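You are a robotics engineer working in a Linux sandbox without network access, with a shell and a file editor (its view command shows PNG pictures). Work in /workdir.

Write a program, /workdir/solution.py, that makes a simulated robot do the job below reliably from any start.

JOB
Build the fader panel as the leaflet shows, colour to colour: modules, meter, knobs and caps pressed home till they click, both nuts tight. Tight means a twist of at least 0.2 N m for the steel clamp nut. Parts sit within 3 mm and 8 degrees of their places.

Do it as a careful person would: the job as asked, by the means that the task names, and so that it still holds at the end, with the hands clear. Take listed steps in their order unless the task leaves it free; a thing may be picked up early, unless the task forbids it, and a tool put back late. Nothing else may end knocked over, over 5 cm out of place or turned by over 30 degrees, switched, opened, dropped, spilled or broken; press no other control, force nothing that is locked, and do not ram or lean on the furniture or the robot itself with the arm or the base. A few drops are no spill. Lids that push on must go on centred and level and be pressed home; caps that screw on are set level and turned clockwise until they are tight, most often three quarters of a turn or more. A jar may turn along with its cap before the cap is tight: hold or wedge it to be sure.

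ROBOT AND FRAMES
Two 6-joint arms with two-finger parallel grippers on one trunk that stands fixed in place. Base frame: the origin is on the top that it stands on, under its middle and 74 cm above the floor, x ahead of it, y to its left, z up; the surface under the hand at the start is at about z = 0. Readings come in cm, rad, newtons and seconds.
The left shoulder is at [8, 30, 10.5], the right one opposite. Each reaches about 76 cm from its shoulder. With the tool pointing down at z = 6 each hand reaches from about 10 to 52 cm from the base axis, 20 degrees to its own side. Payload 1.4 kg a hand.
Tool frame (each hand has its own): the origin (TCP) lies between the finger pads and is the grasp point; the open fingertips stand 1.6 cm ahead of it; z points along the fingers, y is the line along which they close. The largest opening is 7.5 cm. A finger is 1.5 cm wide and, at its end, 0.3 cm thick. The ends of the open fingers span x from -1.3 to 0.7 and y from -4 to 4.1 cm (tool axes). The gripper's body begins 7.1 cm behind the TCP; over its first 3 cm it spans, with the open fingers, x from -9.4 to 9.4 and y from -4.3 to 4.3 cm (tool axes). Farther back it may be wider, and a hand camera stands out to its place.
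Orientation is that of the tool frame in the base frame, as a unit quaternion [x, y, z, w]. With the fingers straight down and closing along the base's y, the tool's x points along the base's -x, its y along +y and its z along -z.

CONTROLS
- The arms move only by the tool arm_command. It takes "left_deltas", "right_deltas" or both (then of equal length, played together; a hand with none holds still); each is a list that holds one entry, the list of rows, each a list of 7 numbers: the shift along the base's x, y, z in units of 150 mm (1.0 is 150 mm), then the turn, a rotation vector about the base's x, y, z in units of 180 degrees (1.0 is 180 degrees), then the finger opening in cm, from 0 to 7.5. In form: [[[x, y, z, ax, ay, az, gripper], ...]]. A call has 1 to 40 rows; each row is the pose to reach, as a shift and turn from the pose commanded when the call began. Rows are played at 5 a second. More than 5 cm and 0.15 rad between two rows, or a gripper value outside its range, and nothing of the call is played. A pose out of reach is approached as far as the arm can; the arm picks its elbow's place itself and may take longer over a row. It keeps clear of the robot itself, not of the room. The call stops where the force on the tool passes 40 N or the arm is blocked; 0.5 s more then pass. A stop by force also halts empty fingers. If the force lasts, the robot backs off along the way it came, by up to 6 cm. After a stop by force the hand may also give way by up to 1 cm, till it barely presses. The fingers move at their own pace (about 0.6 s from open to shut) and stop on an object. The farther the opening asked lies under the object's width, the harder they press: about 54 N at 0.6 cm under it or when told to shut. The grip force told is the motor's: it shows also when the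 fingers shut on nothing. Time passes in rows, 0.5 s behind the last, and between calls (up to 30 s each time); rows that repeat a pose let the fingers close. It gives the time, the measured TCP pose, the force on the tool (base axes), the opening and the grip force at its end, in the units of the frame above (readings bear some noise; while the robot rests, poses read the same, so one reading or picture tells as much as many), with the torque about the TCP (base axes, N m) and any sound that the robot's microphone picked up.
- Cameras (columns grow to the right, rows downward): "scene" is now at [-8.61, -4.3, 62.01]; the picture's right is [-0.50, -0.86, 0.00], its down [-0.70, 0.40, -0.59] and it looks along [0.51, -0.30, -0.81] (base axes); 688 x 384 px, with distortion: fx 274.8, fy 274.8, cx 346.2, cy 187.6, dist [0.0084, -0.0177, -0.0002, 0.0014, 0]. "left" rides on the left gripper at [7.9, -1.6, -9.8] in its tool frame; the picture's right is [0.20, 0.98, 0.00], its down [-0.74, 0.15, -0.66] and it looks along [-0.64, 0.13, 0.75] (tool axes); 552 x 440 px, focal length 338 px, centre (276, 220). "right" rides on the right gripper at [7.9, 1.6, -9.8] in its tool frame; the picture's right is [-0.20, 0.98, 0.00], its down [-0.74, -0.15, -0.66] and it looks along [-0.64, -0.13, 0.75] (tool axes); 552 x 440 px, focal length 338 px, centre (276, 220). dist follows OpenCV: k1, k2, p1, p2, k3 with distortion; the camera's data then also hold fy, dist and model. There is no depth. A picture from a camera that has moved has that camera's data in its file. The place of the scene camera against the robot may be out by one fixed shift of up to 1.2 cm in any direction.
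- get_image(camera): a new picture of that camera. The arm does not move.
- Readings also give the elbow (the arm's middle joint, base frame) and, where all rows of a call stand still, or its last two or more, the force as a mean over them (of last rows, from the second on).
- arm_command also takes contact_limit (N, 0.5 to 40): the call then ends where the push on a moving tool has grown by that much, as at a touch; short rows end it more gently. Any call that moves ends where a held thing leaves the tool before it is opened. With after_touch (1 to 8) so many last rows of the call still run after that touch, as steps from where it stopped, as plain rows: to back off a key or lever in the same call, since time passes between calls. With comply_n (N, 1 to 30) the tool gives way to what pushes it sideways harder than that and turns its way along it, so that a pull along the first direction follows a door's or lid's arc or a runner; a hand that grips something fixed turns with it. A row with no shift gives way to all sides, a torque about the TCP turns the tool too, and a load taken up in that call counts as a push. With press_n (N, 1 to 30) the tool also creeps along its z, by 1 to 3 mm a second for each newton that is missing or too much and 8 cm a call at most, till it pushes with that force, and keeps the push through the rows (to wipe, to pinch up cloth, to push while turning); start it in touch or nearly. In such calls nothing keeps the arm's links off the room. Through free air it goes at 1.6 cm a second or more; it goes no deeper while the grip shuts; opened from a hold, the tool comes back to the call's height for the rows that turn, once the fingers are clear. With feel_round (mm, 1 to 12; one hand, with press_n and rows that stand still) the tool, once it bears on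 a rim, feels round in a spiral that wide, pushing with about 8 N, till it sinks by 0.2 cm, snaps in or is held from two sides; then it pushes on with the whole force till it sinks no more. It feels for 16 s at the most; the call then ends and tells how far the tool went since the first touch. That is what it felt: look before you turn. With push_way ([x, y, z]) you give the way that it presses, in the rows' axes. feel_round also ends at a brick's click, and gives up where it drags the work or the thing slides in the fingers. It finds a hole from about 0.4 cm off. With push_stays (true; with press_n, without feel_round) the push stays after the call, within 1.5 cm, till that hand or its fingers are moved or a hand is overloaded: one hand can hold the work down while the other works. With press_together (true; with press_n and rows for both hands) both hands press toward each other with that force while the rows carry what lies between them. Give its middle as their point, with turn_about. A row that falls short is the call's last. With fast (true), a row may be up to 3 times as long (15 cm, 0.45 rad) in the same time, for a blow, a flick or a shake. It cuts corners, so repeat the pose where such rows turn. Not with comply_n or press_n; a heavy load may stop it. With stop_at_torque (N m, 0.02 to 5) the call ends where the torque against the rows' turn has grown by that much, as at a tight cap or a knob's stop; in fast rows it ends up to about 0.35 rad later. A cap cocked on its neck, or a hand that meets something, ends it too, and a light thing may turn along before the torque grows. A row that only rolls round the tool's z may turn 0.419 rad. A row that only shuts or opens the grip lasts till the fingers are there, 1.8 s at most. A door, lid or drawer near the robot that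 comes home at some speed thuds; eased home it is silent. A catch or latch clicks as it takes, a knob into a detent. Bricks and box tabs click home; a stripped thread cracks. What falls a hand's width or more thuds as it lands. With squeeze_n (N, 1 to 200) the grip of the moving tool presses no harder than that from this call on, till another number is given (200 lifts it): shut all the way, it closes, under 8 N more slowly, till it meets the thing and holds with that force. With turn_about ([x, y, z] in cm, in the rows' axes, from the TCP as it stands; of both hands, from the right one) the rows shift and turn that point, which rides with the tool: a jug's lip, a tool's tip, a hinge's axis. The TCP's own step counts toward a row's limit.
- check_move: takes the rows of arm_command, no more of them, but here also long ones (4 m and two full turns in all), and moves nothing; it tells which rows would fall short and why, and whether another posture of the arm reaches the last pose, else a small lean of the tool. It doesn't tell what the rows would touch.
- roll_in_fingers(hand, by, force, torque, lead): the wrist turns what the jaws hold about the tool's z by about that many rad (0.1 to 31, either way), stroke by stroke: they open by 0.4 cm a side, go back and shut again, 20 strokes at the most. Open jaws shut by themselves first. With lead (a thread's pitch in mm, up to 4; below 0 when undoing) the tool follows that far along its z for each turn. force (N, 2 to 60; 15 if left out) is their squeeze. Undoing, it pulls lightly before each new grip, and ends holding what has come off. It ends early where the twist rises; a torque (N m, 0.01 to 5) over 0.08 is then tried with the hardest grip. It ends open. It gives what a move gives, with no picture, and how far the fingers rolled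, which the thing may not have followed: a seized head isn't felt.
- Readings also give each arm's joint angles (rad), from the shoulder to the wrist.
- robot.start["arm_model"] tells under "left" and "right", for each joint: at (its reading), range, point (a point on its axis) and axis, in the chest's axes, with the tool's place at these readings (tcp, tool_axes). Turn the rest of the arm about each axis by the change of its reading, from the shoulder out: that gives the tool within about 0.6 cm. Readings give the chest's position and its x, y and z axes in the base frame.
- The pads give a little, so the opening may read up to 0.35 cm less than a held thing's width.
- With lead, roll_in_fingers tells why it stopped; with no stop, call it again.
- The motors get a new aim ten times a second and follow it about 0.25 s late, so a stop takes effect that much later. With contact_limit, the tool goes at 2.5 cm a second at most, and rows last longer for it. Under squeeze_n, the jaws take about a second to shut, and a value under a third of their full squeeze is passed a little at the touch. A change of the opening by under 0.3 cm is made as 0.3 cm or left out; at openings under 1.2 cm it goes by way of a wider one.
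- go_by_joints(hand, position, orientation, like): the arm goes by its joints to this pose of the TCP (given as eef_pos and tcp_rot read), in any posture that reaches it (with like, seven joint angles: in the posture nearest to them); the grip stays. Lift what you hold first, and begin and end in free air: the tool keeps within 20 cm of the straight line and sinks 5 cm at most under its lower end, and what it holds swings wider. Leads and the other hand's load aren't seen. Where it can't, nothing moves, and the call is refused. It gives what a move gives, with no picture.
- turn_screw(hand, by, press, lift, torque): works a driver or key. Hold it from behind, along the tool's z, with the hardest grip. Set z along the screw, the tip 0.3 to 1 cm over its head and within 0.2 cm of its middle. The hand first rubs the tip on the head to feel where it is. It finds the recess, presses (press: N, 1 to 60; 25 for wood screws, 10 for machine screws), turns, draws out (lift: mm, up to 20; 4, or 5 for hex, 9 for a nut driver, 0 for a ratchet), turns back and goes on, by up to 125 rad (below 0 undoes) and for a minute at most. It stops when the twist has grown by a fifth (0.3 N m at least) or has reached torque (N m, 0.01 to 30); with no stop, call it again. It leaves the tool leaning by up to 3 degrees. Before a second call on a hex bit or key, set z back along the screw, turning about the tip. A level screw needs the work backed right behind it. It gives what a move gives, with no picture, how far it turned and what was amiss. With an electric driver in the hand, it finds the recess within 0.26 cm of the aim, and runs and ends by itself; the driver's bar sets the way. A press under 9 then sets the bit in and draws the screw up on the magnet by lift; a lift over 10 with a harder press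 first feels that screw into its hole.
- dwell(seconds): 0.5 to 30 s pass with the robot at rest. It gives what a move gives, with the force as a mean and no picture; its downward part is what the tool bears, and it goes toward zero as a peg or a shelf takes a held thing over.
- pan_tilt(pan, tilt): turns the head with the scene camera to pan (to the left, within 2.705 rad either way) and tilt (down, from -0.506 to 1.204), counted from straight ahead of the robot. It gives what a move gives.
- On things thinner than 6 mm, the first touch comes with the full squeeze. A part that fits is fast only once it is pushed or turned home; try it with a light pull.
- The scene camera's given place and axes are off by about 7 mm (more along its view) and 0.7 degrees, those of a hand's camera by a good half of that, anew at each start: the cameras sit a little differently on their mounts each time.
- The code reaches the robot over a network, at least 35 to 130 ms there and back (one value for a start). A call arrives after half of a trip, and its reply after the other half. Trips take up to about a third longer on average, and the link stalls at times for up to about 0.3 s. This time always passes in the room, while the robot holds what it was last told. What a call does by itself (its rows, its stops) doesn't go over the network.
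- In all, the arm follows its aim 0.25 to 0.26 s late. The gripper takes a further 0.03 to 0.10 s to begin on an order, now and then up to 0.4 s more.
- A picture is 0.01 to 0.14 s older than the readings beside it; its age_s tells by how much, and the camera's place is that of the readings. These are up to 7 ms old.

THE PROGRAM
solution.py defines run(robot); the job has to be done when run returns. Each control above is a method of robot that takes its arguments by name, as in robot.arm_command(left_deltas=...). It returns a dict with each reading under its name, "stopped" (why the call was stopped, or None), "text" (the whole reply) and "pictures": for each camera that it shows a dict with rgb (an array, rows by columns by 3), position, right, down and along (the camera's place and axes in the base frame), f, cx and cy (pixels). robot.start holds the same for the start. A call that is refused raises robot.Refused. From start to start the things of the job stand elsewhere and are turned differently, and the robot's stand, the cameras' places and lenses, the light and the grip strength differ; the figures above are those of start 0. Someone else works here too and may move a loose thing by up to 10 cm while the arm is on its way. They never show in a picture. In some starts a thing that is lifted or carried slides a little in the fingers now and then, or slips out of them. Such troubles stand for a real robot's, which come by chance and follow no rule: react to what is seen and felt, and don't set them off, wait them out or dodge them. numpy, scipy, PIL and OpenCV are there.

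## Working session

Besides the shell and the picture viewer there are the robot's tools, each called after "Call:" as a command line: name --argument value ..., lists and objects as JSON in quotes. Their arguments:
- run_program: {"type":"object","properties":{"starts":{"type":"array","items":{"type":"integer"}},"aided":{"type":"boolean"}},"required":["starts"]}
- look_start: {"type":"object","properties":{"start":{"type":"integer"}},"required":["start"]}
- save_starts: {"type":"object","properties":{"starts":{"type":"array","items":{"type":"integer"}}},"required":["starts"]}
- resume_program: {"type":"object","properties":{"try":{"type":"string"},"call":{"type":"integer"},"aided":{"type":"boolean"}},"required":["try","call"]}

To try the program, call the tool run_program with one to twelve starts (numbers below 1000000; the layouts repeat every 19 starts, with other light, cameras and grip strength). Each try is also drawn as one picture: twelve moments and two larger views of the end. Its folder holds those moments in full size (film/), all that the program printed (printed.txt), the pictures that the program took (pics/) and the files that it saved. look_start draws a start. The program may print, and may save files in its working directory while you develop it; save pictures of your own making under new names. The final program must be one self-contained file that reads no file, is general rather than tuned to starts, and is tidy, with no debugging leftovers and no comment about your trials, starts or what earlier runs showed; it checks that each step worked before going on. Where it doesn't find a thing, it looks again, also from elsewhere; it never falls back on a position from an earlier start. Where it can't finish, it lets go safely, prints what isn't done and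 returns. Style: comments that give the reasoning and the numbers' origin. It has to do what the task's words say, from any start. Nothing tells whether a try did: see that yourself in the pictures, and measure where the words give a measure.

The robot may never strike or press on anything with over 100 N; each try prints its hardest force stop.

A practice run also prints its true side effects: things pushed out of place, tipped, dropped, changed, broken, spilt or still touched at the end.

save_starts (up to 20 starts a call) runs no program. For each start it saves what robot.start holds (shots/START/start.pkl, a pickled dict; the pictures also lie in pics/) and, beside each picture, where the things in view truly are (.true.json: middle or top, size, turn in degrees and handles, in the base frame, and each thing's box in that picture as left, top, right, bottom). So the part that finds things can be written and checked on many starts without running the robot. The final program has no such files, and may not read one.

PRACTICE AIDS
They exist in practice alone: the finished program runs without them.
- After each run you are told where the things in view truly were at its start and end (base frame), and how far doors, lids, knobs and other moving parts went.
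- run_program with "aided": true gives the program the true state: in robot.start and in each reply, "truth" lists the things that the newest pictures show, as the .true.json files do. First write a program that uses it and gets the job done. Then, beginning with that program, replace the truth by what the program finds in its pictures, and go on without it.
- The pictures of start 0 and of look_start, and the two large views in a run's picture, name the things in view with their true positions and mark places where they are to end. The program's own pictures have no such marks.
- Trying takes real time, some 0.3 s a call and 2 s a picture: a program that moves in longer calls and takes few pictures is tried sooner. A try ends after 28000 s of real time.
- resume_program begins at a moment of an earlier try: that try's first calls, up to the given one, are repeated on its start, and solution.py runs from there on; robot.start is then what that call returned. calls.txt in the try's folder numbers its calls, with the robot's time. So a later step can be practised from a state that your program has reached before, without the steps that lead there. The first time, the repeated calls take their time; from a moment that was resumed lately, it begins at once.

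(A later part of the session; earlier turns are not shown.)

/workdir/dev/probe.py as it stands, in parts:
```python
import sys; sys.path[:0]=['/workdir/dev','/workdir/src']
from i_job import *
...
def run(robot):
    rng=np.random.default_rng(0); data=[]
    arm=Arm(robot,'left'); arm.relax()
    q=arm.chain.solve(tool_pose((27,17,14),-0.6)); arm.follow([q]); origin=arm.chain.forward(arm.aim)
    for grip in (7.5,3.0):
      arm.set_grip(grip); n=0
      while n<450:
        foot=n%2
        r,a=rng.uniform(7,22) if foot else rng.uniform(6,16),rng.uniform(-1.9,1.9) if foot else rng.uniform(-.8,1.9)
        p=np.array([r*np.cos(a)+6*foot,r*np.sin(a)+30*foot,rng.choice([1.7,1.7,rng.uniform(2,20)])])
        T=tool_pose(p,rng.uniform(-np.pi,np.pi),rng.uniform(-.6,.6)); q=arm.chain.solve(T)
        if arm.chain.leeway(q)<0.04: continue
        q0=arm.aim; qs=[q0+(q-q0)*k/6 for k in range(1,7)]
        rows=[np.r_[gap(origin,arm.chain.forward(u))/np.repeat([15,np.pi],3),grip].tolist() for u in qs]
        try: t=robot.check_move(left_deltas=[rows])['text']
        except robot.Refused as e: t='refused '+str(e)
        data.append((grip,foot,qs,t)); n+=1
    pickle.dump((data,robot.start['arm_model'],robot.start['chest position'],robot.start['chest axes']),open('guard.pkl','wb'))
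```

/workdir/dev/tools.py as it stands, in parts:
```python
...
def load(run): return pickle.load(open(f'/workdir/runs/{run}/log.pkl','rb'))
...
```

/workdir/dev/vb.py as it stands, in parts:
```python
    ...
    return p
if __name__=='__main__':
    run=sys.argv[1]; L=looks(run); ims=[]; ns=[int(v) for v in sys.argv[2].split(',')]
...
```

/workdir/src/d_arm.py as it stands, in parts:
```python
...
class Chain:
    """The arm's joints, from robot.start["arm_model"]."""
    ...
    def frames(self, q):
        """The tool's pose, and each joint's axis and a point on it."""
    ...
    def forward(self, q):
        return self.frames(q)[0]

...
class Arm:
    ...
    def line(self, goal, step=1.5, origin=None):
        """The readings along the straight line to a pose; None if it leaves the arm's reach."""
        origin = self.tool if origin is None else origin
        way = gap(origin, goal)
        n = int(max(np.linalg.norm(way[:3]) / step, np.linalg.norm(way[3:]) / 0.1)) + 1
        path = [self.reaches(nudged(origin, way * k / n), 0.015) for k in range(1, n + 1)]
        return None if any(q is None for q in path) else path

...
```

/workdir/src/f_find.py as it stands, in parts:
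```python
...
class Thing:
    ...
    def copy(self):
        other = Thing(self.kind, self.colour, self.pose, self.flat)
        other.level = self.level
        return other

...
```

```bash
cd /workdir; cat > dev/t_guard.py <<'E'
import sys,pickle,re,collections; sys.path[:0]=['/workdir/dev','/workdir/src']
from i_job import *
np.set_printoptions(precision=2,suppress=True,linewidth=200,legacy='1.25')
data,am,cp,ca=pickle.load(open('/workdir/runs/024_start2/guard.pkl','rb'))
chain=Chain({'arm_model':am,'chest position':cp,'chest axes':ca},'left')
if __name__=='__main__':
    print(collections.Counter(re.sub(r'[-\d.,\[\] ]+',' ',t) for g,f,q,t in data).most_common(12))
E
python3 dev/t_guard.py
```

```text
[('every row is in reach', 433), ("left hand would fall short: row (row : the arm would meet the robot's body; short by cm and rad; no clear posture reaches the last pose from here)", 210), ("left hand would fall short: row (row : the arm would meet the robot's body; short by cm and rad; no clear posture reaches the last pose from here; it does with the tool turned by rad about the base axes)", 202), ("left hand would fall short: row (row : the arm would meet the robot's body; short by cm and rad; another posture of the arm reaches the last pose)", 31), ('left hand would fall short: row (row : joint at its end ( is at the shoulder); short by cm and rad; another posture of the arm reaches the last pose)', 20), ('left hand would fall short: row (row : joint at its end ( is at the shoulder); short by cm and rad; no clear posture reaches the last pose from here; it does with the tool turned by rad about the base axes)', 3), ('left hand would fall short: row (row : joint at its end ( is at the shoulder); short by cm and rad; no clear posture reaches the last pose from here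)', 1)]
```

```bash
cd /workdir; cat >> dev/t_guard.py <<'E'
    from scipy.optimize import minimize
    S=[]
    for g,f,qs,t in data:
        if t.startswith('every'): S.append((g,f,qs[-1],0))
        elif 'body' in t and 'no clear' in t: S.append((g,f,qs[-1],1))
    G,F,Y=(np.array([s[k] for s in S]) for k in (0,1,3)); T=np.array([chain.forward(s[2]) for s in S]); J=np.array([chain.frames(s[2])[2] for s in S])
    print(len(S),[(f,g,round(Y[(F==f)&(G==g)].mean(),2)) for f in (0,1) for g in (3,7.5)])
    # where are free and blocked TCPs / body centres
    im=np.full((900,1500,3),255,np.uint8)
    pts={'tcp':(0,0,0),'body':(-4.4,0,-9),'cam':(7.9,-1.6,-9.8)}
    for c,(name,p) in enumerate(pts.items()):
        P=T[:,:3,:3]@np.array(p,float)+T[:,:3,3]
        for f in (0,1):
            r=np.linalg.norm(P[:,:2]-(6*f,30*f),axis=1)
            for k in range(0,31,5):
                cv2.line(im,(20+500*c+15*k,450*f+10),(20+500*c+15*k,450*f+440),(220,220,220)); cv2.line(im,(20+500*c,450*f+440-13*k),(480+500*c,450*f+440-13*k),(220,220,220))
            for i in np.flatnonzero(F==f): cv2.circle(im,(int(20+500*c+15*r[i]),int(450*f+440-13*P[i,2])),3 if G[i]>4 else 2,(0,0,255) if Y[i] else (0,160,0),-1)
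            cv2.putText(im,name+(' foot' if f else ' mast'),(30+500*c,450*f+30),0,.7,(0,0,0))
    cv2.imwrite('/workdir/view/a.png',im)
    pickle.dump((G,F,Y,T,J),open('/tmp/g.pkl','wb'))
E
python3 dev/t_guard.py | tail -1
```

```text
845 [(0, 3, 0.47), (0, 7.5, 0.55), (1, 3, 0.43), (1, 7.5, 0.5)]
```

View /workdir/view/a.png

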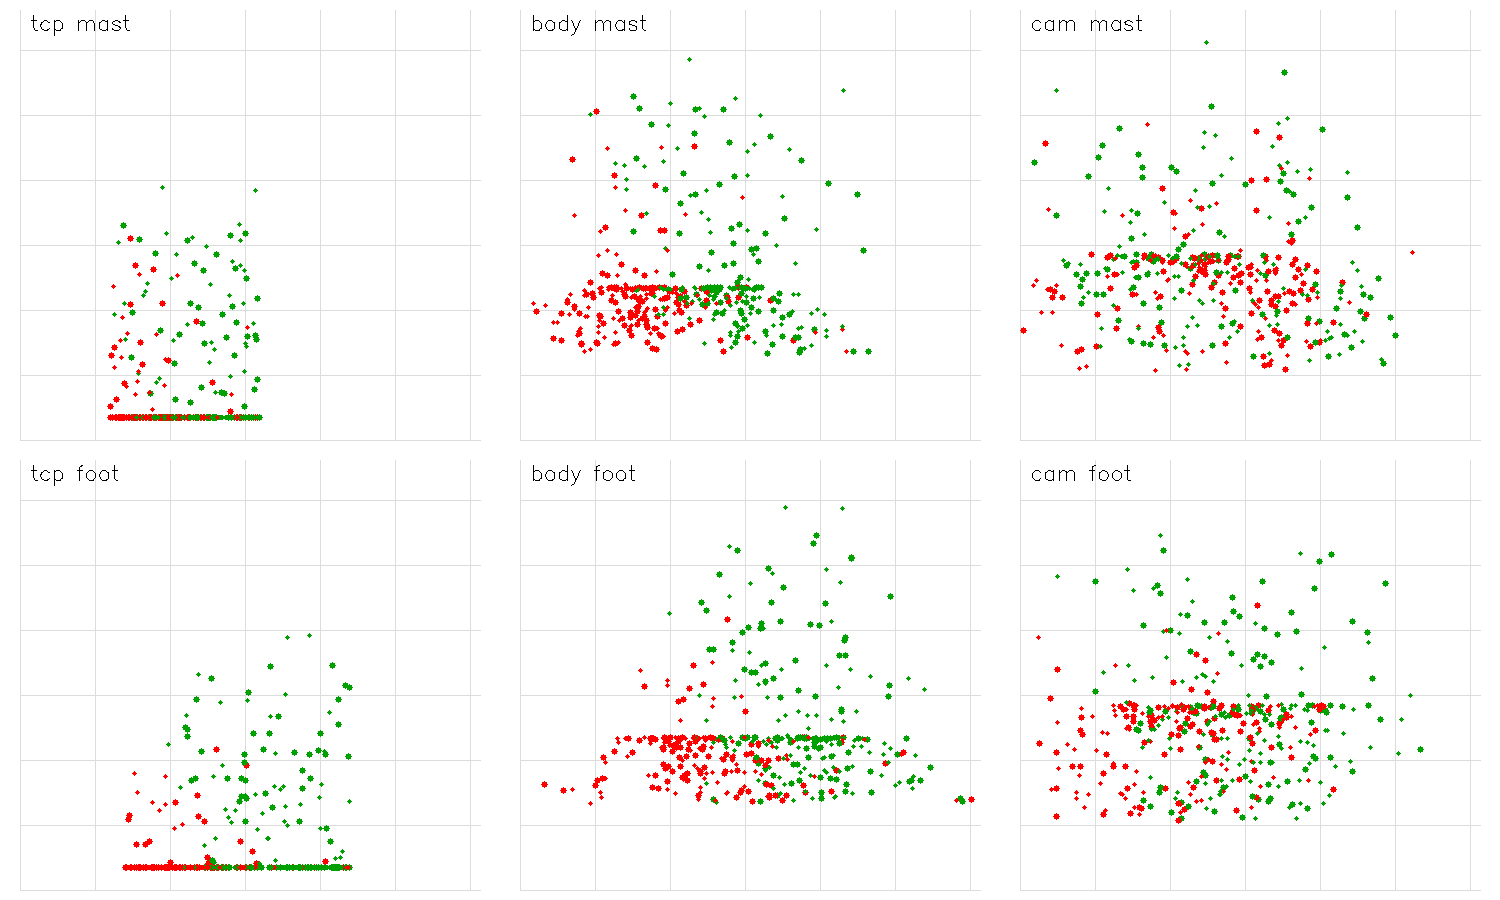

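```bash
cd /workdir; cat > dev/t_guard2.py <<'E'
import pickle,numpy as np
from scipy.optimize import minimize
np.set_printoptions(precision=1,suppress=True,linewidth=200)
G,F,Y,T,J=pickle.load(open('/tmp/g.pkl','rb'))
def cyl(P,c,r,top):
    a=np.linalg.norm(P[...,:2]-c,axis=-1)-r; b=P[...,2]-top
    return np.hypot(np.maximum(a,0),np.maximum(b,0))+np.minimum(np.maximum(a,b),0)
def box(P,c,h):
    d=np.abs(P-c)-h; return np.linalg.norm(np.maximum(d,0),axis=-1)+np.minimum(d.max(-1),0)
def dist(p,soft=0):
    S=p[:16].reshape(4,4); pts=[];rs=[]
    for k,(x,y,z,r) in enumerate(S):
        for s in (1,-1): pts.append(np.c_[0*G+x,s*(y+(G/2*p[26] if k==0 else 0*G)),0*G+z]); rs.append(r)
    P=np.einsum('nij,knj->kni',T[:,:3,:3],np.array(pts))+T[:,:3,3]; r=np.array(rs)[:,None]
    D=[cyl(P,(0,0),p[16],p[17]),cyl(P,(0,0),p[18],99),cyl(P,(p[19],30),p[20],p[21]),box(P,(p[22],30,0),(p[23],p[24],p[25]))]
    D=np.concatenate([d-r for d in D])
    return -soft*np.log(np.exp(-D/soft).sum(0)) if soft else D.min(0)
p0=np.array([0,0,0,2, -4.4,3,-8,5, -4.4,0,-13,5, -4.4,0,-19,5, 5.1,6,2.5, 6,4,10, 6,4,10,1,1.]); best=None
rng=np.random.default_rng(0)
for t in range(4):
    p=p0+rng.normal(size=len(p0))*.5*(t>0)*(np.arange(27)<26)
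    for w in (1,.5,.3):
        p=minimize(lambda p:np.logaddexp(0,dist(p,w/3)/w*(2*Y-1)).sum()+.03*((p-p0)**2).sum(),p,method='L-BFGS-B',options=dict(maxiter=60)).x
    d=dist(p); e=((d<0)!=Y).sum(); print(e,p[:16],p[16:]); print('  ',np.sort(d[(d<0)!=Y]))
E
time python3 dev/t_guard2.py
```

```text
55 [ -1.9  -1.3  -3.5   7.7  -8.2  -4.4  -7.    4.6   7.5   0.   -9.3   4.3  -4.8   0.  -19.    5.3] [ 1.2  7.8 -1.8  6.8  2.8 10.6  4.3  2.6  7.4  3.3  0.9]
   [-0.8 -0.7 -0.6 -0.4 -0.4 -0.4 -0.4 -0.3 -0.3 -0.3 -0.3 -0.3 -0.3 -0.3 -0.3 -0.2 -0.2 -0.2 -0.2 -0.2 -0.2 -0.2 -0.1 -0.1 -0.1 -0.1  0.   0.   0.1  0.1  0.1  0.1  0.1  0.2  0.2  0.2  0.2  0.2  0.3
  0.4  0.4  0.5  0.5  0.6  0.6  0.7  0.7  0.9  0.9  1.   1.1  1.2  1.3  1.7  1.8]
55 [ -1.9  -1.3  -3.5   7.7  -8.2  -4.4  -7.    4.6   7.5  -0.   -9.3   4.3  -4.8   0.  -19.    5.3] [ 1.2  7.8 -1.8  6.8  2.8 10.6  4.3  2.6  7.4  3.3  0.9]
   [-0.8 -0.7 -0.6 -0.4 -0.4 -0.4 -0.4 -0.3 -0.3 -0.3 -0.3 -0.3 -0.3 -0.3 -0.3 -0.2 -0.2 -0.2 -0.2 -0.2 -0.2 -0.2 -0.1 -0.1 -0.1 -0.1  0.   0.   0.1  0.1  0.1  0.1  0.1  0.2  0.2  0.2  0.2  0.2  0.3
  0.4  0.4  0.5  0.5  0.6  0.6  0.7  0.7  0.9  0.9  1.   1.1  1.2  1.3  1.7  1.8]
54 [ -1.7  -1.4  -3.4   7.1  -7.8   3.9  -6.5   4.6   7.2   0.   -8.3   3.7  -4.7   0.  -19.    4.9] [ 1.8  6.9 -1.1  6.7  3.5 10.6  4.6  2.8  7.7  3.6  0.9]
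   [-1.2 -0.9 -0.8 -0.8 -0.8 -0.6 -0.5 -0.4 -0.4 -0.4 -0.3 -0.3 -0.3 -0.2 -0.2 -0.2 -0.2 -0.1 -0.1 -0.  -0.   0.   0.   0.   0.1  0.1  0.1  0.1  0.1  0.1  0.1  0.1  0.1  0.2  0.2  0.2  0.2  0.2  0.3
  0.4  0.4  0.4  0.5  0.6  0.8  0.8  1.   1.   1.   1.1  1.1  1.2  1.4  1.5]
54 [ -1.7  -1.4  -3.6   7.6  -8.    3.9  -6.3   5.    7.2   0.   -8.2   4.4  -4.8   0.  -19.    5.2] [ 1.2  6.6 -1.7  5.8  3.7  9.7  4.6  2.8  7.7  2.1  1. ]
   [-1.2 -1.2 -0.8 -0.8 -0.6 -0.6 -0.6 -0.6 -0.4 -0.3 -0.3 -0.3 -0.2 -0.2 -0.2 -0.2 -0.2 -0.2 -0.2 -0.1 -0.1 -0.1 -0.  -0.  -0.   0.   0.1  0.1  0.1  0.1  0.1  0.2  0.2  0.2  0.2  0.2  0.2  0.3  0.3
  0.4  0.5  0.5  0.5  0.5  0.6  0.7  0.9  0.9  1.1  1.1  1.1  1.4  1.6  1.7]
real	0m52.816s
user	1m37.352s
sys	0m3.506s
```

```bash
cd /workdir; cat > dev/t_guard2.py <<'E'
import os; os.environ['OPENBLAS_NUM_THREADS']='1'
import pickle,numpy as np,itertools
from scipy.optimize import minimize
np.set_printoptions(precision=1,suppress=True,linewidth=200)
G,F,Y,T,J=pickle.load(open('/tmp/g.pkl','rb'))
Ti=np.linalg.inv(T)
def box(P,lo,hi):
    d=np.maximum(lo-P,P-hi); return np.linalg.norm(np.maximum(d,0),axis=-1)+np.minimum(d.max(-1),0)
# the body as spheres, the hand as boxes
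def dist(p,soft=0):
    B=np.array([(0,0,p[0],p[1])]+[(0,0,z,p[2]) for z in np.arange(6,36,3.)]+[(p[3],30,z,p[4]) for z in np.linspace(2,p[5],3)]+[(p[6],30+y,p[7],p[8]) for y in np.linspace(-p[9],p[9],5)])
    P=np.einsum('nij,kj->kni',Ti[:,:3,:3],B[:,:3])+Ti[:,:3,3]; P[...,1]=np.abs(P[...,1]); r=B[:,3:]
    Pf=P.copy(); Pf[...,1]-=G/2
    D=[box(Pf,np.array([p[10],-9,-7]),np.array([p[11],p[12],p[13]])),box(P,np.array([p[14],-9,p[15]]),np.array([p[16],p[17],p[18]])),box(P,np.array([0,-9,p[19]]),np.array([p[20],p[21],p[22]])),box(P,np.array([p[23],-9,-28]),np.array([p[24],p[25],-10]))]
    D=np.concatenate([d-r for d in D])
    return -soft*np.log(np.exp(-D/soft).sum(0)) if soft else D.min(0)
p0=np.array([3,6,3.5, 6,5,10, 6,0,3,8, -7,1,2,1.5, -9.4,-12,1,4.3,-7, -12,9.4,3,-7, -8,-1,3.5])
p=p0
for w in (.7,.35,.2):
    p=minimize(lambda p:np.logaddexp(0,dist(p,w/4)/w*(2*Y-1)).sum()+.15*((p-p0)**2).sum(),p,method='L-BFGS-B',options=dict(maxiter=50)).x
d=dist(p); e=((d<0)!=Y).sum(); print(e,p[:10],p[10:14],p[14:19],p[19:23],p[23:]); print('  ',np.sort(d[(d<0)!=Y]))
E
time python3 dev/t_guard2.py
```

```text
45 [6.4 4.5 1.2 5.4 7.  8.  6.6 3.1 2.9 7.9] [-6.2  1.5  2.1 -0.8] [ -8.4 -11.1   0.    4.8  -5.8] [-13.9   9.5  -0.5  -7. ] [-6.8 -2.2  3.3]
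   [-1.  -1.  -0.9 -0.6 -0.5 -0.5 -0.4 -0.4 -0.4 -0.4 -0.3 -0.3 -0.3 -0.2 -0.2 -0.2 -0.2 -0.2 -0.2 -0.2 -0.1 -0.1 -0.1 -0.   0.1  0.1  0.2  0.2  0.2  0.2  0.2  0.3  0.3  0.4  0.4  0.5  0.5  0.6  0.7
  1.   1.1  1.2  1.4  1.8  2.3]
real	0m29.161s
user	0m27.150s
sys	0m2.004s
```

```bash
cd /workdir; cat > dev/t_guard2.py <<'E'
import os; os.environ['OPENBLAS_NUM_THREADS']='1'
import pickle,numpy as np,itertools
from scipy.optimize import minimize
np.set_printoptions(precision=1,suppress=True,linewidth=200)
G,F,Y,T,J=pickle.load(open('/tmp/g.pkl','rb'))
def dist(p,soft=0):
    S=p[:20].reshape(5,4); pts=[];rs=[]
    for k,(x,y,z,r) in enumerate(S):
        for s in (1,-1): pts.append(np.c_[0*G+x,s*(y*(k<3)+(G/2 if k<2 else 0*G)),0*G+z]); rs.append(r)
    P=np.einsum('nij,knj->kni',T[:,:3,:3],np.array(pts))+T[:,:3,3]; r=np.array(rs)[:,None]
    def cap(a,b,R):
        a,b=np.array(a,float),np.array(b,float); t=np.clip((P-a)@(b-a)/((b-a)@(b-a)),0,1)
        return np.linalg.norm(P-a-t[...,None]*(b-a),axis=-1)-R
    D=[cap((0,0,0),(0,0,p[20]),p[21]),cap((0,0,0),(0,0,70),2),cap((6,30,0),(6,30,p[22]),p[23]),cap((6,30-p[24],p[25]),(6,30+p[24],p[25]),p[26])]
    D=np.concatenate([d-r for d in D])
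    return -soft*np.log(np.exp(-D/soft).sum(0)) if soft else D.min(0)
p0=np.array([0,0,-.5,2.5, -3,0,-5,3.5, -7,3,-8,3.5, 7.5,0,-9,2, -4.4,0,-18,3.5, 5,5, 9,5.5, 8,2,3.]); p=p0
for w in (.7,.35,.2):
    p=minimize(lambda p:np.logaddexp(0,dist(p,w/4)/w*(2*Y-1)).sum()+.2*((p-p0)**2).sum(),p,method='L-BFGS-B',options=dict(maxiter=50)).x
p=p.round(1); d=dist(p); e=((d<0)!=Y).sum(); print(e,p[:20].reshape(5,4),p[20:]); print('  ',np.sort(d[(d<0)!=Y]))
E
time python3 dev/t_guard2.py
```

```text
54 [[  1.1  -0.5  -0.2   0.9]
 [ -2.7  -1.8  -5.8   4.4]
 [ -8.4   4.8  -7.7   0.5]
 [  9.    0.   -9.7  -0. ]
 [ -4.4   0.  -17.9   2.7]] [8.6 4.6 9.2 6.9 7.  3.4 4.5]
   [-1.  -0.9 -0.8 -0.6 -0.5 -0.5 -0.3 -0.3 -0.3 -0.2 -0.2 -0.2 -0.2 -0.1 -0.1 -0.1 -0.1 -0.1 -0.1 -0.1 -0.1 -0.1 -0.  -0.  -0.  -0.  -0.   0.   0.   0.   0.   0.1  0.1  0.1  0.1  0.2  0.2  0.2  0.2
  0.3  0.3  0.3  0.3  0.4  0.4  0.4  0.6  0.6  0.7  1.   1.   1.2  1.4  1.7]
real	0m12.739s
user	0m11.954s
sys	0m0.756s
```

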